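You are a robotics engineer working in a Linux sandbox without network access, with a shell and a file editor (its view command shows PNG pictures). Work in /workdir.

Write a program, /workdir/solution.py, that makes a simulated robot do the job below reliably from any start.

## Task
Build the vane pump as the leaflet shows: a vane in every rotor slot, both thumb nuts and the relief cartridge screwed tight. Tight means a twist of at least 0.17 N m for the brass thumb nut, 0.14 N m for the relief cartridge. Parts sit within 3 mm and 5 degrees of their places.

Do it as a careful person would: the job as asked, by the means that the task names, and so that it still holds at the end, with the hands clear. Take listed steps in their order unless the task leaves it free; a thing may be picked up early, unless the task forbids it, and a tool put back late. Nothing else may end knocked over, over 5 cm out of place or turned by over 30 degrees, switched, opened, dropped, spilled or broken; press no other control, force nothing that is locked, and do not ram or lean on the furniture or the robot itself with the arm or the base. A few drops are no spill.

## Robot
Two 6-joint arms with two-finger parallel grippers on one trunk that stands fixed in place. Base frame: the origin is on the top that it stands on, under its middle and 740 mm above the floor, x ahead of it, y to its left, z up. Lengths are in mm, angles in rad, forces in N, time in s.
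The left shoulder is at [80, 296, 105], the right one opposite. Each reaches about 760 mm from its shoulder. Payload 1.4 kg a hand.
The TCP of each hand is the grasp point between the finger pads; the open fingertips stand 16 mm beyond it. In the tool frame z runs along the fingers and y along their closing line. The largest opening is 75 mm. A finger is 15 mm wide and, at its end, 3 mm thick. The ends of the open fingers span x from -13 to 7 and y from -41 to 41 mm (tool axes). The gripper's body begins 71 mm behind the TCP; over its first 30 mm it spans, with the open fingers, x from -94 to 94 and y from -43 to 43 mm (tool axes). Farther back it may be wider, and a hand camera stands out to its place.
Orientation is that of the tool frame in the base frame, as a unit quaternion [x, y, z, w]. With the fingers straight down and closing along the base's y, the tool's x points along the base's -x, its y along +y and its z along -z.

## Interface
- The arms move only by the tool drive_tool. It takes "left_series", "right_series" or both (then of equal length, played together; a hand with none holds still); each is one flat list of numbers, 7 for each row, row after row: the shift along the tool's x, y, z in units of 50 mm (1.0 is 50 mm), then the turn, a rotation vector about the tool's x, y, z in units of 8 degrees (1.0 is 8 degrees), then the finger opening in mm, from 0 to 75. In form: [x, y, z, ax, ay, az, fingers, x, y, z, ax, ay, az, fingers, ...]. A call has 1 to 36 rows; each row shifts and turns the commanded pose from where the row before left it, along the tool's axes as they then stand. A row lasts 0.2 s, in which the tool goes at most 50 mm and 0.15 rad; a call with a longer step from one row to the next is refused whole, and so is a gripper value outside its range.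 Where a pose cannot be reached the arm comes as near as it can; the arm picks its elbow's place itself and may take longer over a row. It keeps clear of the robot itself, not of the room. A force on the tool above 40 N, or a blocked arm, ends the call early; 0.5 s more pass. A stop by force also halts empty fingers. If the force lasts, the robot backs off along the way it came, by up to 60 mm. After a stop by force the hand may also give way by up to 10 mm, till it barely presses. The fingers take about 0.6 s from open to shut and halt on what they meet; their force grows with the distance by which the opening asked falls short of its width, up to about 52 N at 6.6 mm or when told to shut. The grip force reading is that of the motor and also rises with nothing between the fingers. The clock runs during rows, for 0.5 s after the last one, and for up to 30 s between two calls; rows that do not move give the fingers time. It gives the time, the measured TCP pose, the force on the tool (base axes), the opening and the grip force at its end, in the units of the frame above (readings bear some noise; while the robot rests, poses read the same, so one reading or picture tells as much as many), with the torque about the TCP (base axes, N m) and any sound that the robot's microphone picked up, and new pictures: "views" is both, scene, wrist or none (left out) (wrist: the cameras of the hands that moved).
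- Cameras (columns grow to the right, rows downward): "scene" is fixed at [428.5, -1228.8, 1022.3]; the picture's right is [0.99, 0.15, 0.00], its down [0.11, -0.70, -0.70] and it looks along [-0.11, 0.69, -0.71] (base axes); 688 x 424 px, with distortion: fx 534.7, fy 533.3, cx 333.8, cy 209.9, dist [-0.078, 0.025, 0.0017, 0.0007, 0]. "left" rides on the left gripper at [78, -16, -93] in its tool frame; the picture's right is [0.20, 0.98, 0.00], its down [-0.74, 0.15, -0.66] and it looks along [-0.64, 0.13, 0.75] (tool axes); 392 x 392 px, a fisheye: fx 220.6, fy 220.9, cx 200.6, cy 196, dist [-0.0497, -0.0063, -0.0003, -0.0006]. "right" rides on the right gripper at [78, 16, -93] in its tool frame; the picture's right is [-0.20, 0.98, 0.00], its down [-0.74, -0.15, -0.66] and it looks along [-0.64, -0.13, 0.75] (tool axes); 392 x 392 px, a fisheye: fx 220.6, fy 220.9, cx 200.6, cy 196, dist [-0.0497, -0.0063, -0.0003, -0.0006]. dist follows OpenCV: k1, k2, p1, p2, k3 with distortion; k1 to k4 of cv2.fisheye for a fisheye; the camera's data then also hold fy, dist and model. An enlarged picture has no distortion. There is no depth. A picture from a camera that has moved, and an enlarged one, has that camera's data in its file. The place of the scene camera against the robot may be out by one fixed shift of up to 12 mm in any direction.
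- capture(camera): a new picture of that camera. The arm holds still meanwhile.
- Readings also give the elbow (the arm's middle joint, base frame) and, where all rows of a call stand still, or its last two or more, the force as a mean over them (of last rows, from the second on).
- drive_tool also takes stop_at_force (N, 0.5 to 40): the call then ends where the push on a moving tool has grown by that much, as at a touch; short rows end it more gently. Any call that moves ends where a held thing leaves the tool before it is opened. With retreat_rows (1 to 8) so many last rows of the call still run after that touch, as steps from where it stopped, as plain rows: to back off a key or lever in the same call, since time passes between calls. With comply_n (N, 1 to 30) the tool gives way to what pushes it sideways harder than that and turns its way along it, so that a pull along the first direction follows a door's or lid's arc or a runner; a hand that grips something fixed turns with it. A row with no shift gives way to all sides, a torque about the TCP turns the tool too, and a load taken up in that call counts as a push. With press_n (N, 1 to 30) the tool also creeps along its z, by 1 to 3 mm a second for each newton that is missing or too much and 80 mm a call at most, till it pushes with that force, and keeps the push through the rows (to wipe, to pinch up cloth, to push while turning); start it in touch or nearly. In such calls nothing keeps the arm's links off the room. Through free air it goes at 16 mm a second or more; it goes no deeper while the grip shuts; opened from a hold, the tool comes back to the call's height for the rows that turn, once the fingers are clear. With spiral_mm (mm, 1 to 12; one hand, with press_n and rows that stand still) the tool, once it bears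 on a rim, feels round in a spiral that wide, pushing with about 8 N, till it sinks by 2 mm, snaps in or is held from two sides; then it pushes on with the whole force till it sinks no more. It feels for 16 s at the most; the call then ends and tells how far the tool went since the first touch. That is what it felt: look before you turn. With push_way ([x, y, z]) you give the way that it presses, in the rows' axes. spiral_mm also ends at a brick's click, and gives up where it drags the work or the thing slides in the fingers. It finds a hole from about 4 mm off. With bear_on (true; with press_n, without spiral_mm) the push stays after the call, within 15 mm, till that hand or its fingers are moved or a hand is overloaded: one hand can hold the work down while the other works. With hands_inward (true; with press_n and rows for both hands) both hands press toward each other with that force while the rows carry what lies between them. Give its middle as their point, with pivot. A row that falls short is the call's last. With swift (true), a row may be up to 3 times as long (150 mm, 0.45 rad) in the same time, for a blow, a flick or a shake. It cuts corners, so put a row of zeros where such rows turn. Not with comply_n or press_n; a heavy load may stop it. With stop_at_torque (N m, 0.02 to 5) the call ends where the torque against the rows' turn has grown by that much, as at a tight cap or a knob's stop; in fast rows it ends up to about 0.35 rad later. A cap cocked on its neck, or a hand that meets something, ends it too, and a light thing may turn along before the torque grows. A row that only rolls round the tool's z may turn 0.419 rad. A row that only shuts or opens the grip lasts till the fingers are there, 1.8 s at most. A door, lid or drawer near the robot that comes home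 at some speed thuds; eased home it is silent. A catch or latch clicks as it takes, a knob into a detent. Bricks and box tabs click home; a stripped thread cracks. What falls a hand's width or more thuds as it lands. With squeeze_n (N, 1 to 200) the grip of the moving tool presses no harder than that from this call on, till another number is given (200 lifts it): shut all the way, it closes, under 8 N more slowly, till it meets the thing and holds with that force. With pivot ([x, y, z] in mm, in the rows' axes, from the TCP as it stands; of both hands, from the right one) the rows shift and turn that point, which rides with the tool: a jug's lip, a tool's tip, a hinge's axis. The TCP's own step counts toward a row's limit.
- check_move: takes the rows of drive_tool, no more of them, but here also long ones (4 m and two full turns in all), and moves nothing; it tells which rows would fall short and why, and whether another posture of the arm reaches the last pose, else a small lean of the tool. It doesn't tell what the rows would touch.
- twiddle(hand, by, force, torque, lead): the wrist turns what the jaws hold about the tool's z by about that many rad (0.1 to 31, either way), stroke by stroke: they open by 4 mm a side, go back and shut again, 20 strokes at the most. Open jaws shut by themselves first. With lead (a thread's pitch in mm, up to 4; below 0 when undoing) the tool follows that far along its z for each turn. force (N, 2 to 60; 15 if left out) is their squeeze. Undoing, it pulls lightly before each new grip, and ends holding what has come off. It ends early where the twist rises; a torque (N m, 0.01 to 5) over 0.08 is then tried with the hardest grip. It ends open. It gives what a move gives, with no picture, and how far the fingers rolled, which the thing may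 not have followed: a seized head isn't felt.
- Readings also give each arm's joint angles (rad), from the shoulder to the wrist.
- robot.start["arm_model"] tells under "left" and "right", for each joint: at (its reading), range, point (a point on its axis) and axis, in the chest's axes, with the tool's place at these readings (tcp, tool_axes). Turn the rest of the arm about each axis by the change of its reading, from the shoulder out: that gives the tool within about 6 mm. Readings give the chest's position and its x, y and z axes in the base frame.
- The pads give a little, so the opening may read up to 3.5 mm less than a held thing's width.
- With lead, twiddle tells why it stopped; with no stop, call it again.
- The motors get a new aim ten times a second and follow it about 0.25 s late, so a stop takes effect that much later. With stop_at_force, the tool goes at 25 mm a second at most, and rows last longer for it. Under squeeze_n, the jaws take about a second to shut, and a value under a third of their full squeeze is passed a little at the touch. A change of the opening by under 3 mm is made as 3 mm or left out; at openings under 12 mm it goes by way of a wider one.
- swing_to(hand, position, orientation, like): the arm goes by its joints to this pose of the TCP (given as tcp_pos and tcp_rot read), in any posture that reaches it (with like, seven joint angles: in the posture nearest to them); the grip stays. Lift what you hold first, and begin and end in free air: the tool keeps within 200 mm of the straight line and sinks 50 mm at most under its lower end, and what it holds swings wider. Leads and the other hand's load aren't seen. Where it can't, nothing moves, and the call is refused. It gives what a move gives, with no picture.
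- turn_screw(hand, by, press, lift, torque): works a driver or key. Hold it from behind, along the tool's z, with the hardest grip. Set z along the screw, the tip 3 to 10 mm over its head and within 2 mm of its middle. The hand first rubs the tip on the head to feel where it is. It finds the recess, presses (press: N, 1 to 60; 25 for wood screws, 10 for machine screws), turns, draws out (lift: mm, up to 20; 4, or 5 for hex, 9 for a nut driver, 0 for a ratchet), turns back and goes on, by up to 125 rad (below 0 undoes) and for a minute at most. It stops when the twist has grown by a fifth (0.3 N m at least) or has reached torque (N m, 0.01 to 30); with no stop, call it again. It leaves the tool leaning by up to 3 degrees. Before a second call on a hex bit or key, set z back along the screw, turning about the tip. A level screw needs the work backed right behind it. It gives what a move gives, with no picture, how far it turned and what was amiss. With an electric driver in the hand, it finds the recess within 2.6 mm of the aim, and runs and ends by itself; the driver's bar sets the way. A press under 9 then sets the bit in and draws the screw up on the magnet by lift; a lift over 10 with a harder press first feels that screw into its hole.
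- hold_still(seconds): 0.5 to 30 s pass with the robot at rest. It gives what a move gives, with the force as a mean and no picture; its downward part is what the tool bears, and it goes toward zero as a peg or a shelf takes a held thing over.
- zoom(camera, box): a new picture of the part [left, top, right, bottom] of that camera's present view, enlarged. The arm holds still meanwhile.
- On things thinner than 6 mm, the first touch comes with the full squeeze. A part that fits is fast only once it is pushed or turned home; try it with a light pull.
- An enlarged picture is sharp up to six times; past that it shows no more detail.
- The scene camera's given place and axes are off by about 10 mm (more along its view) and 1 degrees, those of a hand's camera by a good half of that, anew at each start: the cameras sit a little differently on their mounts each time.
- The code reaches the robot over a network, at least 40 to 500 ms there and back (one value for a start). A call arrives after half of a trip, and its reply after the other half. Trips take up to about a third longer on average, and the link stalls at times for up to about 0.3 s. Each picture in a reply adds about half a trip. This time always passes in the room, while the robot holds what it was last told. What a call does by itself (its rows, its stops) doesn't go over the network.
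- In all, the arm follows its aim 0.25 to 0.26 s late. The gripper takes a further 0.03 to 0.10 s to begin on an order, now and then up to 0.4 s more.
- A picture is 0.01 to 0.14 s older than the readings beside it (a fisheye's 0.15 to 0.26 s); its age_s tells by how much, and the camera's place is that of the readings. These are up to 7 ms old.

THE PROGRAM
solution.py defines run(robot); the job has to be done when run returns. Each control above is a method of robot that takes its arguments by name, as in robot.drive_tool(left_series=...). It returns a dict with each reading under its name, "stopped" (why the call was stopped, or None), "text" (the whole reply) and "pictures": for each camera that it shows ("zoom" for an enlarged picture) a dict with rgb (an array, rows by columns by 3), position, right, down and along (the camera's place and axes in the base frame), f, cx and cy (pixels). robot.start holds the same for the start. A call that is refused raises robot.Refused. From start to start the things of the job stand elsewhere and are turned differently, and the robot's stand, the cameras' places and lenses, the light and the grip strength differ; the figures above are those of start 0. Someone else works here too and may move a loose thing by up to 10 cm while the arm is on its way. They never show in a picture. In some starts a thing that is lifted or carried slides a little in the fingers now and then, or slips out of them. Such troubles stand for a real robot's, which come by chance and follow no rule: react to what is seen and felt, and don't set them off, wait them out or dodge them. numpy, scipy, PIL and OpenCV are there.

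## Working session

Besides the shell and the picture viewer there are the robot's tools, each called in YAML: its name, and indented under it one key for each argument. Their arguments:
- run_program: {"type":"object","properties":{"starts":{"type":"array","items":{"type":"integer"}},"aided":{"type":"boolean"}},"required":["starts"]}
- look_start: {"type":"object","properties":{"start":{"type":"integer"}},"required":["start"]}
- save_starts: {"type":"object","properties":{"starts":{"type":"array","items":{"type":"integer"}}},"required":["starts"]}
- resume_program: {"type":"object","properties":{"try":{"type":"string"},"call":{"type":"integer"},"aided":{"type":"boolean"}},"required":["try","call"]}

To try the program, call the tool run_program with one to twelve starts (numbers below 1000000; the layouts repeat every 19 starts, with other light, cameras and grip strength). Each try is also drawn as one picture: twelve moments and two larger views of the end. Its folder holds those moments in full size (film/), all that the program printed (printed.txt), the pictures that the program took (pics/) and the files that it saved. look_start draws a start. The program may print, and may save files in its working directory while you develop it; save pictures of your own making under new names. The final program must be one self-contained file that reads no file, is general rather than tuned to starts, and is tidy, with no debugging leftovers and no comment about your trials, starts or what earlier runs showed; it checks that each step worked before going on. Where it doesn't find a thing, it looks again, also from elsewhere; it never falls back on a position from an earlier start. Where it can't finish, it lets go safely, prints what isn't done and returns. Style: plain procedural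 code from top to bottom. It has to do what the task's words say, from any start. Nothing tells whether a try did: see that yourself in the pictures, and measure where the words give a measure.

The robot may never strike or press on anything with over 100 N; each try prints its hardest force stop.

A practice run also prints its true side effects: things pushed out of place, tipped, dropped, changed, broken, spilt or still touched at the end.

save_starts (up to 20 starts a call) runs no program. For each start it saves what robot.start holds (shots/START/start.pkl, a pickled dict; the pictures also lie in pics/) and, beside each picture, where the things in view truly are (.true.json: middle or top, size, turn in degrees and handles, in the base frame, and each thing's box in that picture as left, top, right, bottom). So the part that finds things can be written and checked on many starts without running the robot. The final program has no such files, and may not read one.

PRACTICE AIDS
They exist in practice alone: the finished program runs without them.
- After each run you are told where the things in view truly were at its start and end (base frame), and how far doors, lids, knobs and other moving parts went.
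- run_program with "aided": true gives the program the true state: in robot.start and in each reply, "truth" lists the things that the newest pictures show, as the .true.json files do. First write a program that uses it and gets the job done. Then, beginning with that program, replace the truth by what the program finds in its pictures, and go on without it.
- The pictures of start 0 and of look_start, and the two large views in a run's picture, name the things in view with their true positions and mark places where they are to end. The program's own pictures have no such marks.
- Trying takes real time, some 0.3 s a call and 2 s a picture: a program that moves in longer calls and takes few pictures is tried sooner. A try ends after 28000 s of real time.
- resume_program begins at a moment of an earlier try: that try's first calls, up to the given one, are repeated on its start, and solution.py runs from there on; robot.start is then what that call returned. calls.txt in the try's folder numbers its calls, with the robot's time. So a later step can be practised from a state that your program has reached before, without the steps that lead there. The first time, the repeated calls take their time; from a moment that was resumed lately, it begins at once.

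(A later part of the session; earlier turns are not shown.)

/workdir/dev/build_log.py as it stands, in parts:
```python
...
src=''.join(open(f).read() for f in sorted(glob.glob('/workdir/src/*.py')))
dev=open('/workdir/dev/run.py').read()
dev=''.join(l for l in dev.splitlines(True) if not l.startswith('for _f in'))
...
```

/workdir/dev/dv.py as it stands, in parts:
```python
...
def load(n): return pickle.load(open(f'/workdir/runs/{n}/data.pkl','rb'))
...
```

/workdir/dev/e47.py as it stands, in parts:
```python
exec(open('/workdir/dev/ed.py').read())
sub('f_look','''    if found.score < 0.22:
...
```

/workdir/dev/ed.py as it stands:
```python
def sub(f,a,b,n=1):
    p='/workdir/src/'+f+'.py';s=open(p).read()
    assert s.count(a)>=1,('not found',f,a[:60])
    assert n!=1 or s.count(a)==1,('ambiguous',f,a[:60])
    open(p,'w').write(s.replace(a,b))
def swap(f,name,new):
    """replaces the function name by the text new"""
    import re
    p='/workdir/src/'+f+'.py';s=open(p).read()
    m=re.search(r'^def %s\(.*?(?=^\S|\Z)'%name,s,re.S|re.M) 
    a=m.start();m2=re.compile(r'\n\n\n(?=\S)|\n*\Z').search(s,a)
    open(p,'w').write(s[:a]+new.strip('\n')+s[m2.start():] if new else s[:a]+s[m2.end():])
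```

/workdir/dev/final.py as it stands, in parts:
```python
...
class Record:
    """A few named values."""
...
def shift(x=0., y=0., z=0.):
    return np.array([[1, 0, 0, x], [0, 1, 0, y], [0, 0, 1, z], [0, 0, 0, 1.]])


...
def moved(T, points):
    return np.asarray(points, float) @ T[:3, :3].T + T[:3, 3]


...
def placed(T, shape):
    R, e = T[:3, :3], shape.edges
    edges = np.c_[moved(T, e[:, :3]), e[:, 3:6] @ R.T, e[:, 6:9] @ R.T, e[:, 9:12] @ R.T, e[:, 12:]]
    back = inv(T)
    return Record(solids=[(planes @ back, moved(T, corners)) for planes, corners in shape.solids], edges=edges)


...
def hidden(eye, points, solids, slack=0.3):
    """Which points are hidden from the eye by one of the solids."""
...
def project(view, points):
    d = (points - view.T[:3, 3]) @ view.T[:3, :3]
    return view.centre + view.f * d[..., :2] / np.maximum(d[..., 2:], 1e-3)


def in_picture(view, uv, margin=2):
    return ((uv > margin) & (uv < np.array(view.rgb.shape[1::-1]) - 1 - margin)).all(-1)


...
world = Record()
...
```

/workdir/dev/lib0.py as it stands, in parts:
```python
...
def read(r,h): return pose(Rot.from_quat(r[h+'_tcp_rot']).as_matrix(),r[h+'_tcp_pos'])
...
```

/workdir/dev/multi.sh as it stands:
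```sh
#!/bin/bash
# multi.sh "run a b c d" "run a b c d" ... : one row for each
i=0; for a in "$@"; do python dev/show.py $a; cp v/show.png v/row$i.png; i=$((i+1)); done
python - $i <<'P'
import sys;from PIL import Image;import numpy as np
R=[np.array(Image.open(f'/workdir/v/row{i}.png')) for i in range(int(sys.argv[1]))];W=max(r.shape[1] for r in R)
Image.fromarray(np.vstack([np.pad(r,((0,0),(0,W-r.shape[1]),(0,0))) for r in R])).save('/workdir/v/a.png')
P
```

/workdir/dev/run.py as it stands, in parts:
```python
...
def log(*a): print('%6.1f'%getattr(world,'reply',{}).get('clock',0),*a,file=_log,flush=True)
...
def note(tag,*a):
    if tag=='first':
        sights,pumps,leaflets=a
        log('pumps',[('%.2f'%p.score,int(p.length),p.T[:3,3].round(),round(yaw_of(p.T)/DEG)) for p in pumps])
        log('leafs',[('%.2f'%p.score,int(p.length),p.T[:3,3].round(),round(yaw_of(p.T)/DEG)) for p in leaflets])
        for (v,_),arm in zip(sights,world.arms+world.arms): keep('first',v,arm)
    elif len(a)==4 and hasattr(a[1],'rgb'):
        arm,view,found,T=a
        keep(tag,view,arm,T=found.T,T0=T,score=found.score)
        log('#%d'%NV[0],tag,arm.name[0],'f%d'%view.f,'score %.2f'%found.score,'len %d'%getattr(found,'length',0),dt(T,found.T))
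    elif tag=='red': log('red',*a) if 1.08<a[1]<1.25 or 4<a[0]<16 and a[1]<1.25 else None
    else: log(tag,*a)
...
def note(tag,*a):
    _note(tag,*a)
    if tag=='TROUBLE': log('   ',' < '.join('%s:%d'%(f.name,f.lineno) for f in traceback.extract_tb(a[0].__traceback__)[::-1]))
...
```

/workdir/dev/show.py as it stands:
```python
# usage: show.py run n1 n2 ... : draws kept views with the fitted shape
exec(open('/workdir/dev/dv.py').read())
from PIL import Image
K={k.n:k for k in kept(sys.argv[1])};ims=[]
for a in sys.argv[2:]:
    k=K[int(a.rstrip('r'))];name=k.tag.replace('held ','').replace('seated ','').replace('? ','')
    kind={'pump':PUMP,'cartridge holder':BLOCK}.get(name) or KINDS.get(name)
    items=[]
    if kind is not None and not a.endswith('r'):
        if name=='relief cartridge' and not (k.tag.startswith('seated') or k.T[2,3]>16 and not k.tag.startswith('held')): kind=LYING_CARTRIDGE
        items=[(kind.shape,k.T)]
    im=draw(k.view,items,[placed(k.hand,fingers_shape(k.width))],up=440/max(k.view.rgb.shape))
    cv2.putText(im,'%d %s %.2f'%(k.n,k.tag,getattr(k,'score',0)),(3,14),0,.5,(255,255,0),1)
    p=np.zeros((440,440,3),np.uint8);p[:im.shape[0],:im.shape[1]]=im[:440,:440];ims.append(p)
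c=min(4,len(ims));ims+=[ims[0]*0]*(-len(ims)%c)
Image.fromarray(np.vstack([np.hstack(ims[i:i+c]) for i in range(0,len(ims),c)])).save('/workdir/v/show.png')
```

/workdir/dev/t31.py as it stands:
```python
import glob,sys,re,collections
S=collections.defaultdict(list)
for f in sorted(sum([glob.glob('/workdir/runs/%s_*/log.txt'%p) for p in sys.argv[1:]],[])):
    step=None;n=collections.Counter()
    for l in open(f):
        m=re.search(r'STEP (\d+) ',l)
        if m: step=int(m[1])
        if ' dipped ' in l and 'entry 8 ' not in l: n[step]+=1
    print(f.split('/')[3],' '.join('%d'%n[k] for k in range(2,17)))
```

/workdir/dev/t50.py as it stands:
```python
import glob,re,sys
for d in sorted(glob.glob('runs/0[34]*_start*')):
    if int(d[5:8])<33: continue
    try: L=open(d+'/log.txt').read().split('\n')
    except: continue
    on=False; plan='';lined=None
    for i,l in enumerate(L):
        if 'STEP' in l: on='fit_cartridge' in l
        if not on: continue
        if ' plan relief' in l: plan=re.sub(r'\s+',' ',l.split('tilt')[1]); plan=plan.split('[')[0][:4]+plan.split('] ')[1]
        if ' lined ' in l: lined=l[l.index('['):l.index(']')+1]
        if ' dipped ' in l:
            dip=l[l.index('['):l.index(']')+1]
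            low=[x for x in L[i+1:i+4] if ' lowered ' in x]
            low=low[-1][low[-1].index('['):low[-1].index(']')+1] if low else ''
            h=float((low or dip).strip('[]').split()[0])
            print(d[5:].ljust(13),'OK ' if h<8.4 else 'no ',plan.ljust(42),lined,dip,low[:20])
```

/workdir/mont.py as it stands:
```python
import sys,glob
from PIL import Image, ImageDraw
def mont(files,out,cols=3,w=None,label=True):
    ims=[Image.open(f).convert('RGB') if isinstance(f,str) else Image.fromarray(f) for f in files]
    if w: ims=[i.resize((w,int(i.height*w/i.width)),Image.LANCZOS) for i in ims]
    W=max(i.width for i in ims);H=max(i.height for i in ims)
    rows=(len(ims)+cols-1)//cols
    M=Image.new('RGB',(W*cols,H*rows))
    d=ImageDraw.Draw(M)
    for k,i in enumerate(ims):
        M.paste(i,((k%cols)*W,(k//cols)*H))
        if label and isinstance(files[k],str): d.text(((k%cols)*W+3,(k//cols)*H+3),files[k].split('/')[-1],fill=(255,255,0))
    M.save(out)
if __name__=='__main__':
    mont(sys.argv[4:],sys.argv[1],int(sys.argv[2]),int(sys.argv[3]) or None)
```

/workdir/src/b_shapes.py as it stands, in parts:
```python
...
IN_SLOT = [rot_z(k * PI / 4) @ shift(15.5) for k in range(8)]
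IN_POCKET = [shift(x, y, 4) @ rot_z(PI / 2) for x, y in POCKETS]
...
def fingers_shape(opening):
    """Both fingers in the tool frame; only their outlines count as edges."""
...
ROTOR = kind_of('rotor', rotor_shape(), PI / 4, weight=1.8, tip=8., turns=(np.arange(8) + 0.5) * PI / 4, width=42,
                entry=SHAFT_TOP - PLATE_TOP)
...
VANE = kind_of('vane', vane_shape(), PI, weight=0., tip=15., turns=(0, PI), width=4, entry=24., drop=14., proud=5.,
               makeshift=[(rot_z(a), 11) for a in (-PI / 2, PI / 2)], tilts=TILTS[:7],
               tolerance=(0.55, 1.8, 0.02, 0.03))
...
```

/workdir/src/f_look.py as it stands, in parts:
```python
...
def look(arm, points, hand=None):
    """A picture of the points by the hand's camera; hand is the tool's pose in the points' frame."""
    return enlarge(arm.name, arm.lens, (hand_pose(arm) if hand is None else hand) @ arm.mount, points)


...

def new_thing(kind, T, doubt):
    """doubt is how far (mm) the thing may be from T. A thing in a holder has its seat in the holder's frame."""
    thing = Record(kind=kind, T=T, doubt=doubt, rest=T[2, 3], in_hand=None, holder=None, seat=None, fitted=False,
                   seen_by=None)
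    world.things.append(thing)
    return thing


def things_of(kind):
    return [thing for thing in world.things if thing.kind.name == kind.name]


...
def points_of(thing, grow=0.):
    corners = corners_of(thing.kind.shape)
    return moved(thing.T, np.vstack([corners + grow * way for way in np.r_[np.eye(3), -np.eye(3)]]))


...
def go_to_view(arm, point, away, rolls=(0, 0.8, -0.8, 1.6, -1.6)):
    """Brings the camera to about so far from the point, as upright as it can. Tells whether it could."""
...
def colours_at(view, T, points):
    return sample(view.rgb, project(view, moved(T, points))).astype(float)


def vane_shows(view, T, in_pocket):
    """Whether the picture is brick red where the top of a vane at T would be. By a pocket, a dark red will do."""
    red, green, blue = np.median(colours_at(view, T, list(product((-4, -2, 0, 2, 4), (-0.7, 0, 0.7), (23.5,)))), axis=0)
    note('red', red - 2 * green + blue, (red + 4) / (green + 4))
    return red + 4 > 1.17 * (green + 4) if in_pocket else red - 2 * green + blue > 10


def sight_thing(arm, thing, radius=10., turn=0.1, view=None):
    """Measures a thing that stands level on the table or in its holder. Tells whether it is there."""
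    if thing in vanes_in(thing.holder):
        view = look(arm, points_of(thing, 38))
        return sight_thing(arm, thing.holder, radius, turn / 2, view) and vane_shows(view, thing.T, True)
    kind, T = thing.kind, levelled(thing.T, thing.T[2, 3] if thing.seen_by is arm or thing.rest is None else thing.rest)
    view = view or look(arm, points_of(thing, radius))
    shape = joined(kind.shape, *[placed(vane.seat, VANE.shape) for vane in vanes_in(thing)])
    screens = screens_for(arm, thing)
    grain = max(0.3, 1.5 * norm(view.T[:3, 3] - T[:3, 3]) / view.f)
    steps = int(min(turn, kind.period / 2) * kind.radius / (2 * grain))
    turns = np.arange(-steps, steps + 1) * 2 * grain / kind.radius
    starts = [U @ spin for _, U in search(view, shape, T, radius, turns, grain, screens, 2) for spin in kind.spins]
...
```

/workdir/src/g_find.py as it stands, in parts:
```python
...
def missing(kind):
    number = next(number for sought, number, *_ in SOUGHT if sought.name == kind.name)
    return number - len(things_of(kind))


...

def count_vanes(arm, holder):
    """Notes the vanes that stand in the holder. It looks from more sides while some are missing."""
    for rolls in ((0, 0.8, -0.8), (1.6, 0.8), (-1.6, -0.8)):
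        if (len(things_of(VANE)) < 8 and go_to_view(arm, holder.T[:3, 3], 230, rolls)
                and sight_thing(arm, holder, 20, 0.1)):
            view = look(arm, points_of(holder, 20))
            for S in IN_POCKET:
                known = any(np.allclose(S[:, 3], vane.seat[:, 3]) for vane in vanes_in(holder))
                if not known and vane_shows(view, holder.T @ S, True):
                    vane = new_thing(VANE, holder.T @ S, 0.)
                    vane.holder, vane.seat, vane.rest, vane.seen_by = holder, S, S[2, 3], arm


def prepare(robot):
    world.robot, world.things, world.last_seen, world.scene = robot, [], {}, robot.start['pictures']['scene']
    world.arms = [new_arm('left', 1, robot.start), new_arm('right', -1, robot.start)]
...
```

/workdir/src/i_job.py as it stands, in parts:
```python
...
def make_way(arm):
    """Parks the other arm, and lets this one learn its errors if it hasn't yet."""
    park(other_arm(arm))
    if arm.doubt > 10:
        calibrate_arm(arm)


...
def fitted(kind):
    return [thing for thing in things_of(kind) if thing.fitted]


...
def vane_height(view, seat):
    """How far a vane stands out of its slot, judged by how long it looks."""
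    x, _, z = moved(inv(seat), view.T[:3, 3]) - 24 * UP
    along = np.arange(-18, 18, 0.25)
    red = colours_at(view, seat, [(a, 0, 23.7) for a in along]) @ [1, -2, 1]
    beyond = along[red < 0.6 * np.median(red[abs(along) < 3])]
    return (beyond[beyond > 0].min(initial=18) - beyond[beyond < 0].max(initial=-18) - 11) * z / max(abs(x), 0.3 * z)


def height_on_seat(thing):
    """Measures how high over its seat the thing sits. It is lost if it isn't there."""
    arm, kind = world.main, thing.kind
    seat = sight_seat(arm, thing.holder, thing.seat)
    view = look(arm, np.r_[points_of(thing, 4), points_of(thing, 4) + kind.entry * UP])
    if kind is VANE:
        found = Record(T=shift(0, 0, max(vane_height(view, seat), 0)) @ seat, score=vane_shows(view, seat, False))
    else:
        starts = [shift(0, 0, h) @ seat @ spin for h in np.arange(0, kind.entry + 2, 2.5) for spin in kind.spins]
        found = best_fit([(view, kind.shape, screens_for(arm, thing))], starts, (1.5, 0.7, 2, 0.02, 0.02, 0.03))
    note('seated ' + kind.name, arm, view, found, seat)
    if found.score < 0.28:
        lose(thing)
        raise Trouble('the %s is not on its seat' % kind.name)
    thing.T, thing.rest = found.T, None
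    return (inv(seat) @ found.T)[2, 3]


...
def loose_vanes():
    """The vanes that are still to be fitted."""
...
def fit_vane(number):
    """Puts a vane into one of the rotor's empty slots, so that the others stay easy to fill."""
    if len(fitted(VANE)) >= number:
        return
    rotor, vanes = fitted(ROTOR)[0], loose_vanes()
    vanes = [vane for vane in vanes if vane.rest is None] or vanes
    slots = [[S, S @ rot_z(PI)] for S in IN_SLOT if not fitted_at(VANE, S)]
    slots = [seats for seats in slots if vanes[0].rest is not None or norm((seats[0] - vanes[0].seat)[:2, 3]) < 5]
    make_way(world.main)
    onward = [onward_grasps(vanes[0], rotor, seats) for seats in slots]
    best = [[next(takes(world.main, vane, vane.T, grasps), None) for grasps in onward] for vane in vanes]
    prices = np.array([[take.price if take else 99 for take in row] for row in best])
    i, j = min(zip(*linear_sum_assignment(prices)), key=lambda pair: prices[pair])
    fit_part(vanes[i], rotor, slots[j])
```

```bash
cd /workdir; cat > dev/t61.py <<'E'
exec(open('/workdir/dev/dv.py').read())
from PIL import Image
D=pickle.load(open('dev/seated.pkl','rb'))
def VV(k):
    v=k['view'];return Record(rgb=cv2.imdecode(v['rgb'],1),T=v['T'],f=v['f'],centre=v['centre'],edges=None)
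def stat(view,T,offs,xs=(-4,-2,0,2,4)):
    out=[]
    for o in offs:
        out.append(np.median(colours_at(view,T,list(product(xs,(o-0.6,o,o+0.6),(23.5,)))),axis=0)@[1,-2,1])
    return max(out)
full=[];empty=[];own=[]
for run,p,k in D:
    if p['tag']!='rotor': continue
    v=VV(p);w=VV(k)
    own.append((stat(w,k['T0'],[0]),stat(w,k['T0'],[-1.5,0,1.5]),run,k['n']))
    vanes=[T for n,T,_ in k['things'] if n=='vane']
    for S in IN_SLOT:
        T=p['T']@S
        pts=moved(T,np.array([(x,y,23.5) for x in (-4,0,4) for y in (-2,2)]))
        if hidden(v.T[:3,3],pts,placed(p['hand'],fingers_shape(p['width'])).solids).any() or not in_picture(v,project(v,pts)).all(): continue
        f=any(norm((U-T)[:2,3])<5 for U in vanes)
        (full if f else empty).append((stat(v,T,[0]),stat(v,T,[-1.5,0,1.5]),run,p['n']))
for nm,L in (('own',own),('full',full),('empty',empty)):
    A=np.array([l[:2] for l in L]);print(nm,len(A))
    for i in (0,1): print('  ',np.percentile(A[:,i],[0,0.5,2,10,50,90,98,99.5,100]).round(1).tolist())
print(sorted(own,key=lambda l:l[1])[:6]);print(sorted(full,key=lambda l:l[1])[:8]);print(sorted(empty,key=lambda l:-l[1])[:8])
E
python dev/t61.py
```

```text
own 371
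   [5.0, 18.6, 24.4, 29.0, 36.0, 45.0, 50.0, 53.3, 55.0]
   [16.0, 19.8, 25.0, 29.0, 37.0, 46.0, 50.0, 53.3, 55.0]
full 1478
   [17.0, 21.4, 24.0, 29.0, 36.0, 44.0, 49.0, 53.0, 55.0]
   [19.0, 22.0, 25.0, 29.0, 37.0, 45.0, 50.0, 53.0, 57.0]
empty 1093
   [-9.0, -5.0, -4.0, -1.0, 1.0, 4.0, 7.0, 9.0, 11.0]
   [-3.0, -2.0, -1.0, 1.0, 3.0, 6.0, 8.0, 10.0, 13.0]
[(np.float64(16.0), np.float64(16.0), '038_start149', 150), (np.float64(19.0), np.float64(19.0), '033_start111', 151), (np.float64(5.0), np.float64(20.0), '045_start168', 138), (np.float64(21.0), np.float64(22.0), '038_start134', 149), (np.float64(20.0), np.float64(22.0), '045_start179', 143), (np.float64(23.0), np.float64(23.0), '038_start145', 142)]
[(np.float64(18.0), np.float64(19.0), '033_start111', 150), (np.float64(17.0), np.float64(19.0), '038_start149', 149), (np.float64(20.0), np.float64(20.0), '045_start168', 137), (np.float64(20.0), np.float64(21.0), '038_start134', 135), (np.float64(21.0), np.float64(21.0), '038_start134', 135), (np.float64(19.0), np.float64(21.0), '043_start161', 199), (np.float64(22.0), np.float64(22.0), '033_start108', 134), (np.float64(22.0), np.float64(22.0), '033_start112', 141)]
[(np.float64(2.0), np.float64(13.0), '043_start153', 158), (np.float64(10.0), np.float64(12.0), '043_start154', 125), (np.float64(1.0), np.float64(11.0), '038_start135', 136), (np.float64(3.0), np.float64(11.0), '043_start162', 86), (np.float64(11.0), np.float64(11.0), '043_start162', 97), (np.float64(4.0), np.float64(10.0), '038_start135', 125), (np.float64(1.0), np.float64(10.0), '038_start143', 100), (np.float64(10.0), np.float64(10.0), '038_start143', 100)]
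```

```bash
cd /workdir; python - <<'E'
exec(open('/workdir/dev/ed.py').read())
swap('f_look','vane_shows','''def top_colour(view, T):
    """The picture's colour where the top of a vane at T would be."""
    return np.median(colours_at(view, T, list(product((-4, -2, 0, 2, 4), (-0.6, 0, 0.6), (23.5,)))), axis=0)


def shows_in_pocket(view, T):
    red, green, _ = top_colour(view, T)
    return red + 4 > 1.17 * (green + 4)


def seen_in_slot(view, T):
    """The pose, at T or just beside it, at which a vane's brick red top shows best. None if it doesn't show."""
    redness, y = max((top_colour(view, T @ shift(0, y)) @ BRICK_RED, y) for y in (-1.3, 0, 1.3))
    note('red', redness, y)
    return T @ shift(0, y) if redness > 13 else None
''')
sub('f_look','''def new_thing(kind, T, doubt):''','''BRICK_RED = [1, -2, 1]  # weights of red, green and blue that tell a vane from the orange plate below it


def new_thing(kind, T, doubt):''')
sub('f_look','vane_shows(view, thing.T, True)','shows_in_pocket(view, thing.T)')
swap('g_find','count_vanes','''def count_vanes(arm, holder):
    """Notes the vanes that stand in their holder or in the rotor. It looks from more sides while some are missing."""
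    in_rotor = holder.kind is ROTOR
    for rolls in ((0, 0.8, -0.8), (1.6, 0.8), (-1.6, -0.8)):
        if (len(things_of(VANE)) < 8 and go_to_view(arm, holder.T[:3, 3], 230, rolls)
                and sight_thing(arm, holder, 20, 0.1)):
            view = look(arm, points_of(holder, 20))
            for S in IN_SLOT if in_rotor else IN_POCKET:
                T = holder.T @ S
                known = any(vane.holder is holder and norm((S - vane.seat)[:2, 3]) < 5 for vane in things_of(VANE))
                if not known and (seen_in_slot(view, T) is not None if in_rotor else shows_in_pocket(view, T)):
                    vane = new_thing(VANE, T, 0.)
                    vane.holder, vane.seat, vane.seen_by, vane.fitted = holder, S, arm, in_rotor
                    vane.rest = None if in_rotor else S[2, 3]
''')
sub('i_job','''for a in along]) @ [1, -2, 1]''','''for a in along]) @ BRICK_RED''')
sub('i_job','''        found = Record(T=shift(0, 0, max(vane_height(view, seat), 0)) @ seat, score=vane_shows(view, seat, False))
''','''        T = seen_in_slot(view, seat)
        found = Record(T=shift(0, 0, 0 if T is None else max(vane_height(view, T), 0)) @ seat, score=T is not None)
''')
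sub('i_job','''    if len(fitted(VANE)) >= number:
        return
    rotor, vanes = fitted(ROTOR)[0], loose_vanes()
''','''    rotor = fitted(ROTOR)[0]
    if VANE.name in world.last_seen:  # a lost vane may have got into a slot after all
        make_way(world.main)
        count_vanes(world.main, rotor)
    if len(fitted(VANE)) >= number:
        return
    vanes = loose_vanes()
''')
s=open('dev/run.py').read()
s=s.replace("elif tag=='red': log('red',*a) if 1.08<a[1]<1.25 or 4<a[0]<16 and a[1]<1.25 else None","elif tag=='red': log('red',*a) if 8<a[0]<20 else None")
open('dev/run.py','w').write(s)
E
grep -n "vane_shows" src/*.py
cat > dev/t62.py <<'E'
exec(open('/workdir/dev/dv.py').read())
D=pickle.load(open('dev/seated.pkl','rb'))
def VV(k):
    v=k['view'];return Record(rgb=cv2.imdecode(v['rgb'],1),T=v['T'],f=v['f'],centre=v['centre'],edges=None)
L=[]
for run,p,k in D:
    w=VV(k);T=seen_in_slot(w,k['T0'])
    if T is None: print('none',run,k['n']);continue
    L.append((vane_height(w,k['T0']),vane_height(w,T),run,k['n']))
A=np.array([l[:2] for l in L])
for i in (0,1): print(np.percentile(A[:,i],[0,0.5,2,10,50,90,98,99.5,100]).round(1).tolist())
print(sorted(L,key=lambda l:-l[1])[:6])
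E
python dev/t62.py; grep -n "STEP\|TROUBLE" runs/045_start198/log.txt; python dev/t31.py 045; python dev/t50.py | tail -30
```

```text
[-4.2, -0.4, 0.0, 0.0, 0.4, 0.6, 1.0, 1.1, 1.5]
[-4.2, -0.6, -0.2, 0.0, 0.4, 0.5, 1.0, 1.1, 1.1]
[(np.float64(1.102121092884402), np.float64(1.102121092884402), '033_start110', 111), (np.float64(1.0769816624294977), np.float64(1.0769816624294977), '043_start155', 93), (np.float64(1.045502497173622), np.float64(1.045502497173622), '045_start173', 136), (np.float64(1.012126887483137), np.float64(1.012126887483137), '043_start163', 134), (np.float64(0.5015871545612701), np.float64(1.0031743091225402), '038_start149', 150), (np.float64(0.49832932384513356), np.float64(0.9966586476902671), '038_start137', 129)]
2:   0.0 STEP 0 ready_arms []
4:  21.0 STEP 1 look_round []
44: 134.8 STEP 2 stack ['port plate', 44.0]
70: 212.5 STEP 3 stack ['rotor', 52.0]
94: 294.4 STEP 4 stack ['cam ring', 52.0]
113: 355.1 STEP 5 fit_vane [1]
137: 424.7 STEP 6 fit_vane [2]
159: 472.7 STEP 7 fit_vane [3]
179: 519.7 STEP 8 fit_vane [4]
202: 573.5 STEP 9 fit_vane [5]
225: 629.1 STEP 10 fit_vane [6]
247: 688.1 STEP 11 fit_vane [7]
331: 881.6 TROUBLE the vane does not go into its place
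391:1008.9 TROUBLE the vane does not go into a pocket
442:1119.3 TROUBLE the vane does not go into a pocket
489:1237.6 STEP 12 fit_vane [8]
511:1299.3 STEP 13 stack ['cover', 76.0]
535:1360.9 STEP 14 fit_nut [-40.0]
577:1719.0 STEP 15 fit_nut [40.0]
624:2077.6 STEP 16 fit_cartridge []
632:2142.8 TROUBLE the relief cartridge does not sit in the fingers as it should
696:2573.1 STEP 17 withdraw []
045_start167 1 1 1 1 1 1 1 1 1 1 1 1 1 1 1
045_start168 1 1 1 1 1 37 0 0 0 0 0 0 0 0 0
045_start169 0 0 0 0 0 0 0 0 0 0 0 0 0 0 0
045_start170 1 1 1 1 1 1 1 1 1 1 1 1 1 1 1
045_start171 1 1 1 1 1 1 1 1 1 1 1 1 1 1 1
045_start173 1 1 1 1 1 1 1 1 1 1 1 1 1 1 1
045_start174 1 1 1 1 1 1 1 1 1 1 1 1 1 1 1
045_start179 1 1 1 1 1 1 1 1 1 1 1 1 1 1 1
045_start180 1 1 1 1 1 1 1 1 1 1 1 1 1 1 1
045_start181 1 2 1 1 1 1 1 1 1 1 1 1 1 1 1
045_start182 1 1 1 1 1 1 1 1 1 1 1 1 1 1 1
045_start198 1 1 1 1 1 1 1 1 1 7 1 1 1 1 1
043_start154  OK   35.[-0.51 0.36 2.16 1.23 0.8 -0.8 ]       [18.48 -0.82  0.58 -0.01  0.01  0.02] [ 7.81  0.09 -0.02 -0.01 -0.01 -0.02] 
043_start155  no   35.[-0.01 -0.37 2.62 -0.04 0.31 0.23]     [18.3  -0.49 -1.09  0.01 -0.01  0.01] [12.92 -0.22 -0.31  0.01  0.01  0.  ] [12.52 -0.1  -3.44  
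043_start155  OK   35.[-0.01 -0.37 2.62 -0.04 0.31 0.23]     [18.6  -0.38 -1.18 -0.01 -0.01  0.01] [12.25 -0.04 -0.43 -0.01  0.01 -0.  ] [ 3.87  0.41  0.77 -
043_start156  no   35.[-0. -0.37 2.63 -0.04 0.32 0.23]       [18.38  0.17 -0.68 -0.02 -0.01  0.  ] [12.49  0.98 -0.28 -0.02  0.01 -0.  ] [11.73 -0.06 -2.59 -
043_start156  no   35.[-0. -0.37 2.63 -0.04 0.32 0.23]       [17.22 -0.38 -1.09 -0.02 -0.01  0.01] [12.39 -0.17 -0.59 -0.02  0.01 -0.  ] [12.35 -0.44 -3.11 -
043_start156  OK   35.[-0. -0.37 2.63 -0.04 0.32 0.23]       [19.2  -0.2  -1.02 -0.02 -0.01  0.01] [ 6.77  0.56  0.38 -0.02  0.02 -0.01] 
043_start157  no   35.[ 0.28 -0.19 2.53 -0.15 0.09 0.06]     [18.98  0.09 -0.66  0.   -0.02  0.  ] [13.72  0.35 -1.03  0.   -0.   -0.  ] 
043_start157  OK   35.[ 0.28 -0.19 2.53 -0.15 0.09 0.06]     [18.22  0.01 -0.8  -0.   -0.01 -0.  ] [10.14  0.27 -0.13 -0.    0.01 -0.01] [ 4.75  0.33  0.13 -
043_start159  OK   44.[-0.35 0.47 1.83 1.16 0.75 -1.11]      [18.23  0.12  0.38  0.01 -0.    0.02] [12.18  0.55  0.49  0.01 -0.01 -0.  ] [ 6.09  0.1   1.02  
043_start161  OK   35.[-0.05 0.47 1.99 1.24 0.83 -0.87]      [18.37 -0.84  0.12 -0.    0.02  0.02] [10.54 -0.19 -0.22 -0.    0.   -0.01] [ 6.62 -0.28 -0.2  -
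043_start162  no   35.[-0.51 0.36 2.17 1.22 0.8 -0.79]       [19.26 -0.71  0.2  -0.01  0.01  0.02] [12.58 -0.62 -0.57 -0.02 -0.03 -0.04] [12.13 -2.14  0.68 -
043_start162  no   35.[-0.51 0.36 2.17 1.22 0.8 -0.79]       [18.92 -0.63  0.14 -0.01  0.01  0.02] [12.32 -0.19 -0.41 -0.02 -0.03 -0.04] [11.7  -1.49  0.98 -
043_start162  no   35.[-0.51 0.36 2.17 1.22 0.8 -0.79]       [18.85 -1.08  0.46  0.    0.01  0.02] [12.43 -0.25 -0.23 -0.01 -0.03 -0.03] [11.86 -1.46  0.78 -
043_start162  no   35.[-0.51 0.36 2.17 1.22 0.8 -0.79]       [18.72 -0.62  0.08 -0.01  0.01  0.02] [12.44 -0.18 -0.41 -0.01 -0.03 -0.03] [11.84 -1.51  0.6  -
043_start162  no   35.[-0.51 0.36 2.17 1.22 0.8 -0.79]       [19.25 -0.86  0.25 -0.    0.01  0.02] [12.73 -0.51  0.04 -0.01 -0.03 -0.04] [11.96 -1.82  1.22 -
043_start162  no   35.[-0.51 0.36 2.17 1.22 0.8 -0.79]       [18.37 -0.39  0.08 -0.01  0.01  0.02] [12.52 -0.26 -0.03 -0.02 -0.03 -0.03] [11.92 -1.54  0.9  -
043_start162  no   35.[-0.5 0.35 2.18 1.22 0.8 -0.81]        [18.36 -0.97 -0.12 -0.    0.01  0.03] [12.15 -0.49 -1.1  -0.01 -0.02 -0.02] [11.91 -1.51  0.17 -
043_start162  OK   35.[-0.5 0.35 2.18 1.22 0.8 -0.81]        [17.86 -0.8   0.22 -0.01  0.02  0.01] [ 9.17 -0.18 -0.15 -0.01 -0.01 -0.03] [ 4.12  0.16  0.01 -
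043_start163  OK   44.[-1.15 0.46 1.84 1.19 0.74 -1.07]      [18.78 -0.62 -0.14 -0.    0.    0.02] [ 9.28  0.22 -0.52 -0.   -0.01 -0.02] [ 5.4  -0.19 -0.28 -
043_start164  OK   35.[-0.17 0.47 1.94 0.96 0.94 -1.29]      [18.32 -0.3  -0.3   0.    0.01  0.01] [12.09  0.32 -0.89  0.   -0.   -0.01] [ 4.72  0.54 -0.94  
045_start167  OK   35.[ 0.31 -0.39 2.62 -0.05 0.05 0.03]     [18.13  0.03  0.44 -0.   -0.01  0.  ] [ 8.98 -0.02  0.58 -0.    0.01 -0.  ] [ 3.98 -0.04  0.64 -
045_start170  OK   35.[ 0. -0.4 2.64 -0.02 0.31 0.23]        [17.52 -0.08  0.35 -0.01 -0.01 -0.  ] [ 7.    0.13  0.88 -0.01  0.02 -0.01] 
045_start171  OK   35.[-0.37 0.59 1.78 1.24 0.87 -0.99]      [19.   -0.27  0.69 -0.   -0.    0.01] [10.03  0.09  0.03 -0.   -0.02 -0.02] [ 7.25 -0.06  0.35 -
045_start173  OK   35.[-0.52 0.37 2.17 1.22 0.8 -0.8 ]       [17.08 -0.88  0.87 -0.01  0.01  0.03] [ 8.98 -0.12 -0.02 -0.01 -0.01 -0.01] [ 4.8  -0.29  0.02 -
045_start174  OK   35.[ 0.01 -0.35 2.63 -0.07 0.31 0.22]     [18.01 -0.18  0.13 -0.01 -0.01  0.  ] [10.01  0.01  0.53 -0.01  0.01 -0.01] [ 4.84 -0.06  0.38 -
045_start179  OK   35.[-0.16 0.38 2.08 0.91 0.95 -1.29]      [17.6  -0.3   0.39  0.   -0.    0.01] [ 7.47  0.56  0.2   0.   -0.01 -0.02] 
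045_start180  OK   35.[-0.05 0.46 1.99 1.25 0.83 -0.87]      [17.38 -0.47  0.71  0.01  0.01  0.01] [10.41  0.29  0.31  0.01 -0.01 -0.02] [ 4.87  0.03  0.11  
045_start181  OK   35.[-0.5 0.36 2.18 1.22 0.8 -0.8 ]        [17.43 -0.33  0.83  0.    0.01  0.02] [ 7.26 -0.17  0.52  0.   -0.01 -0.02] 
045_start182  OK   44.[-1.15 0.44 1.84 1.22 0.74 -1.07]      [17.08 -0.51  0.66 -0.01 -0.    0.01] [ 7.76  0.05  0.4  -0.01 -0.01 -0.02] 
045_start198  OK   44.[-0.07 0.58 1.69 1.29 0.71 -0.96]      [18.27 -0.74  0.1  -0.01  0.    0.02] [ 8.33  0.55 -0.11 -0.01 -0.   -0.02] [ 4.04  0.18 -0.   -
```

```bash
cd /workdir; sed -n 247,490p runs/045_start198/log.txt | cut -c1-170 | grep -v "held vane l f1462 score 0.[3-9].*\[ *-\?0\.0" | awk 'NR<75 || /TROUBLE|dipped|picked|plan|relay|set down|lowered/'
```

```text
 688.1 STEP 11 fit_vane [7]
 688.1 plan vane tilt 10.000000000000028 [-0.01  0.72  1.17  1.15  0.14  0.92] [ 0.62  0.16  1.78  1.05 -0.1  -0.63]
 696.5 #156 vane holder r f705 score 0.54 len 2551 [ 0.02  1.24 -0.8  -0.31  0.04 -0.15]
 701.0 #157 vane holder r f527 score 0.53 len 2149 [ 1.74  0.56 -0.52 -0.02 -0.2   0.34]
 710.1 picked vane [-0.8   0.12 -0.67  0.01 -0.   -0.  ] width 2.9 52.7
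 713.5 #158 held vane r f1462 score 0.58 len 610 [ 0.16  0.58  0.17 -0.61 -0.6  -5.47]
 719.1 #159 held vane r f1462 score 0.43 len 635 [ 0.06 -0.02  0.01 -0.1  -0.09 -0.  ]
 719.1 #160 rotor r f921 score 0.60 len 4484 [ 0.94 -1.84  0.69 -0.26 -0.06 -0.12]
 725.2 lined miss 0.7 [-0.1   0.11 26.62 -0.01  0.01 -0.  ] moved 22.3
 725.2 #161 held vane r f1462 score 0.42 len 699 [ 0.04 -0.01  0.01 -0.18 -0.07  0.05]
 725.2 #162 rotor r f894 score 0.58 len 4088 [ 0.21  1.14 -0.18  0.25  0.01 -0.05]
 739.2 lined miss 0.6 [-0.34 -0.2  28.17 -0.01  0.01 -0.  ] moved 3.7
 739.2 #163 held vane r f1462 score 0.41 len 722 [-0.01 -0.03 -0.01 -0.15  0.02  0.02]
 739.2 #164 rotor r f897 score 0.58 len 4296 [-0.4  -0.33 -0.29  0.06  0.1  -0.01]
 745.1 lined miss 0.5 [-0.23 -0.29 26.82 -0.01  0.01 -0.  ] moved 2.3
 745.1 #165 held vane r f1462 score 0.42 len 722 [-0.   -0.   -0.   -0.04 -0.01  0.03]
 745.1 #166 rotor r f896 score 0.59 len 4258 [ 0.25 -0.04  0.08 -0.08 -0.04  0.21]
 745.1 lined miss 0.6 [-0.07 -0.41 26.75 -0.01  0.01 -0.  ] moved 0.0
 748.7 dipped [ 0.62  0.1  21.2  -0.   -0.01 -0.  ] entry 24.0 [-3.2, -3.1, 2.8]
 750.4 lowered [ 0.16 -0.24 20.53 -0.   -0.01 -0.  ] [-4.3, -3.5, 4.6]
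 753.7 #167 held vane r f1462 score 0.42 len 723 [ 0.03  0.   -0.02  0.   -0.1  -0.02]
 753.7 #168 rotor r f925 score 0.58 len 4360 [ 0.51  0.95  0.48  0.13 -0.13  0.09]
 757.1 lined miss 1.0 [-0.59 -0.02 26.64 -0.    0.01  0.  ] moved 18.1
 757.1 #169 held vane r f1462 score 0.43 len 730 [-0.04 -0.   -0.   -0.01  0.07 -0.  ]
 757.1 #170 rotor r f890 score 0.58 len 4365 [-0.91 -1.54  0.51 -0.31  0.17 -0.28]
 762.9 lined miss 0.9 [ 0.18 -0.08 26.31 -0.01  0.01 -0.  ] moved 3.0
 762.9 #171 held vane r f1462 score 0.42 len 730 [ 0.    0.   -0.    0.01 -0.01 -0.  ]
 762.9 #172 rotor r f897 score 0.59 len 4254 [ 0.59 -1.02 -0.23 -0.12 -0.11  0.28]
 767.7 lined miss 1.0 [ 0.25  0.   26.69 -0.    0.    0.01] moved 2.2
 767.7 #173 held vane r f1462 score 0.42 len 723 [ 0.02 -0.01 -0.01  0.   -0.06 -0.03]
 767.7 #174 rotor r f898 score 0.57 len 4072 [ 0.46  1.46 -0.49  0.25 -0.07  0.12]
 773.5 lined miss 0.5 [-0.31 -0.39 27.28 -0.01  0.01  0.  ] moved 2.2
 775.2 dipped [ 0.48  0.22 20.94  0.01 -0.01  0.01] entry 24.0 [-4.9, -3.6, 1.5]
 776.9 lowered [ 0.42 -0.31 20.29  0.01 -0.02  0.01] [-4.4, -3.7, 3.2]
 780.2 #175 held vane r f1462 score 0.42 len 730 [ 0.    0.   -0.   -0.01 -0.01  0.01]
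 780.2 #176 rotor r f925 score 0.58 len 4352 [-0.07  0.77  0.05 -0.01  0.02 -0.17]
 790.2 lined miss 1.0 [-0.62  0.15 26.64 -0.01  0.01  0.01] moved 22.1
 790.2 #177 held vane r f1462 score 0.41 len 730 [ 0.   -0.    0.01 -0.01  0.    0.  ]
 790.2 #178 rotor r f892 score 0.59 len 4329 [-0.47 -0.97  0.16 -0.01  0.17  0.03]
 794.8 lined miss 0.5 [-0.92 -0.21 26.96 -0.01  0.01 -0.  ] moved 2.1
 794.8 #179 held vane r f1462 score 0.42 len 722 [-0.04  0.   -0.01  0.01  0.05  0.01]
 794.8 #180 rotor r f889 score 0.58 len 4271 [ 0.08 -0.65  0.2  -0.13  0.01  0.27]
 801.9 lined miss 1.1 [-1.24 -0.58 28.1  -0.01  0.01 -0.01] moved 2.3
 801.9 #181 held vane r f1462 score 0.43 len 730 [ 0.01  0.   -0.01  0.   -0.03  0.  ]
 801.9 #182 rotor r f890 score 0.58 len 4259 [ 0.    0.81 -0.23  0.16 -0.05 -0.04]
 801.9 lined miss 0.6 [-0.74 -0.06 28.27 -0.01  0.01 -0.01] moved 0.0
 805.4 dipped [ 0.1   0.67 20.7   0.   -0.01 -0.01] entry 24.0 [-4.7, -3.0, 1.4]
 807.1 lowered [-0.69  0.43 20.08  0.01 -0.01 -0.01] [-4.5, -3.1, 3.6]
 810.4 #183 held vane r f1462 score 0.43 len 730 [ 0.02 -0.01 -0.   -0.02 -0.06 -0.02]
 810.4 #184 rotor r f927 score 0.59 len 4343 [ 1.15  0.47 -0.09 -0.07 -0.28  0.12]
 818.0 lined miss 0.8 [-0.46 -1.16 27.81 -0.01  0.01 -0.01] moved 23.0
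 818.0 #185 held vane r f1462 score 0.42 len 730 [-0.03  0.    0.   -0.    0.04  0.  ]
 818.0 #186 rotor r f896 score 0.59 len 4304 [-1.38 -0.34  0.21 -0.    0.3  -0.01]
 821.2 lined miss 0.7 [ 0.03 -0.64 27.1  -0.01  0.01  0.01] moved 3.3
 821.2 #187 held vane r f1462 score 0.41 len 730 [ 0.    0.01 -0.01  0.02  0.01  0.01]
 821.2 #188 rotor r f898 score 0.58 len 4277 [-0.22  0.32 -0.68  0.04  0.08 -0.02]
 824.4 lined miss 0.4 [-0.26 -0.93 27.67 -0.01  0.01 -0.  ] moved 2.0
 824.4 #189 held vane r f1462 score 0.43 len 722 [-0.01 -0.    0.    0.01  0.02  0.02]
 824.4 #190 rotor r f897 score 0.58 len 4246 [-0.05 -0.9   0.04 -0.1  -0.    0.28]
 828.9 lined miss 0.7 [-0.16 -0.97 28.03 -0.01  0.01 -0.02] moved 2.5
 830.6 dipped [-0.28 -0.37 21.09  0.   -0.01 -0.02] entry 24.0 [-4.3, -2.8, 2.5]
 832.3 lowered [-0.55  0.03 20.33  0.01 -0.02 -0.02] [-4.6, -3.6, 4.6]
 835.6 #191 held vane r f1462 score 0.41 len 722 [-0.   -0.   -0.01 -0.01 -0.02 -0.02]
 835.6 #192 rotor r f925 score 0.57 len 4306 [ 1.09  1.28  0.58  0.16 -0.28  0.8 ]
 841.6 lined miss 0.8 [ 0.41  0.02 26.75 -0.01  0.    0.01] moved 21.1
 841.6 #193 held vane r f1462 score 0.44 len 722 [ 0.01  0.    0.01  0.01 -0.01  0.  ]
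 841.6 #194 rotor r f902 score 0.58 len 4152 [ 0.05 -0.8  -0.62 -0.06  0.09 -0.01]
 854.0 lined miss 0.9 [ 0.04 -0.3  27.48 -0.01  0.    0.01] moved 0.6
 855.7 dipped [ 0.38  0.24 21.34 -0.   -0.01  0.01] entry 24.0 [-3.8, -1.5, 2.4]
 857.5 lowered [ 0.    0.21 20.62  0.   -0.01  0.01] [-3.4, -3.3, 4.7]
 860.7 #195 held vane r f1462 score 0.41 len 729 [-0.09 -0.   -0.02 -0.01  0.16  0.01]
 860.7 #196 rotor r f921 score 0.58 len 4212 [-0.27  0.48  0.5   0.01  0.04 -0.21]
 866.8 lined miss 0.8 [-0.38  0.57 26.38 -0.01  0.01 -0.01] moved 19.6
 866.8 #197 held vane r f1462 score 0.41 len 722 [ 0.08  0.01 -0.02  0.04 -0.16  0.02]
 878.2 dipped [-0.01  1.22 20.93  0.   -0.01  0.01] entry 24.0 [-3.3, -2.0, 2.6]
 879.9 lowered [-0.48  1.   20.17  0.   -0.01  0.01] [-5.0, -2.0, 4.5]
 881.6 TROUBLE the vane does not go into its place
 915.4 dipped [ 0.61 -0.17  5.32  0.   -0.   -0.  ] entry 8 [-5.6, -1.7, 1.8]
 917.1 lowered [-0.07  0.35  4.65  0.    0.   -0.  ] [-2.7, -1.5, 3.4]
 930.9 dipped [-0.26  0.24  4.49  0.   -0.   -0.  ] entry 8 [-3.2, -1.2, 2.2]
 932.6 lowered [-0.26  0.24  4.05 -0.   -0.   -0.  ] [-3.6, -1.6, 3.0]
 961.7 dipped [-0.14 -0.32  4.64 -0.   -0.    0.  ] entry 8 [-5.8, -1.5, 2.2]
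 963.5 lowered [-0.19 -0.28  4.34 -0.   -0.    0.  ] [-6.1, -1.6, 3.2]
 975.7 dipped [ 1.25 -0.7   5.15  0.   -0.   -0.01] entry 8 [-3.3, -1.7, 1.4]
 977.4 lowered [ 0.82 -0.43  4.26  0.   -0.   -0.01] [-4.2, -2.6, 2.4]
1005.4 dipped [ 0.67  0.37  5.31  0.   -0.01  0.02] entry 8 [-5.3, -1.5, 2.0]
1007.1 lowered [ 0.68  0.36  4.82  0.   -0.01  0.02] [-5.3, -1.7, 3.1]
1008.9 TROUBLE the vane does not go into a pocket
1027.5 dipped [ 0.65  0.05  5.09 -0.   -0.01 -0.01] entry 8 [-3.9, -0.8, 1.6]
1029.2 lowered [ 0.35  0.09  4.56 -0.   -0.   -0.01] [-3.5, -0.6, 2.3]
1048.2 dipped [-1.12  1.54  5.71  0.    0.01 -0.  ] entry 8 [-4.2, -0.9, 2.9]
1049.9 lowered [-1.08  1.62  5.06  0.    0.   -0.  ] [-4.8, -1.5, 3.1]
1064.9 dipped [-0.12 -0.42  4.97 -0.   -0.   -0.01] entry 8 [-3.2, -0.3, 2.3]
1066.6 lowered [-0.42 -0.01  4.27 -0.    0.   -0.02] [-4.6, -1.1, 2.7]
1094.6 dipped [ 0.9  -0.73  5.42 -0.   -0.    0.  ] entry 8 [-4.3, -1.0, 1.6]
1096.3 lowered [ 0.23 -0.21  4.66  0.   -0.    0.  ] [-2.5, -0.6, 2.0]
1115.8 dipped [ 0.86  0.14  5.46 -0.    0.   -0.02] entry 8 [-4.4, -1.2, 1.4]
1117.5 lowered [ 0.67  0.28  4.97 -0.    0.   -0.02] [-2.7, 0.0, 3.2]
1119.3 TROUBLE the vane does not go into a pocket
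1149.3 dipped [-0.22  0.02  5.4  -0.    0.   -0.  ] entry 8 [-4.5, -2.0, 1.0]
1151.0 lowered [-0.46  0.18  4.96 -0.    0.   -0.  ] [-3.9, -0.8, 2.8]
1175.6 dipped [-0.14  0.51  5.25 -0.   -0.   -0.02] entry 8 [-3.0, -1.4, 2.2]
1177.3 lowered [ 0.08  0.52  2.13 -0.01 -0.01 -0.02] [-4.0, 0.0, 1.7]
1177.3 set down [-0.03 -0.45  1.37 -0.01 -0.01 -0.02]
1181.5 plan vane tilt 0.0 [ 0.3   0.61  1.37  1.17 -0.    0.6 ] [ 0.48  0.17  1.8   1.18  0.   -1.26]
1196.3 picked vane [-0.13 -0.19  1.71  0.01  0.   -0.  ] width 2.9 52.8
1231.2 dipped [ 0.08  0.88 16.73  0.02 -0.   -0.01] entry 24.0 [-2.9, -1.2, 0.2]
1232.9 lowered [ 0.27  0.9  13.16  0.03 -0.01 -0.01] [-1.8, -0.6, 0.9]
1237.6 plan vane tilt 10.000000000000028 [0.11 0.67 1.26 1.09 0.12 0.8 ] [ 0.62  0.16  1.79  1.04 -0.1  -0.61]
```

```bash
cd /workdir; bash dev/multi.sh "045_start198 158 158r 165 165r" "045_start198 167 167r 195 195r"; grep -h "held vane" -B1 runs/04[35]_start*/log.txt | grep -A1 picked | grep held | awk '{print $(NF)}' | tr -d ']' | sort -g | awk '{a[NR]=$1} END{print a[1],a[2],a[3],a[4],a[5],a[int(NR/2)],a[NR-4],a[NR-3],a[NR-2],a[NR-1],a[NR]}'
```

```text
     0.13 0.85 0.92 0.95 1.01 4.24
```

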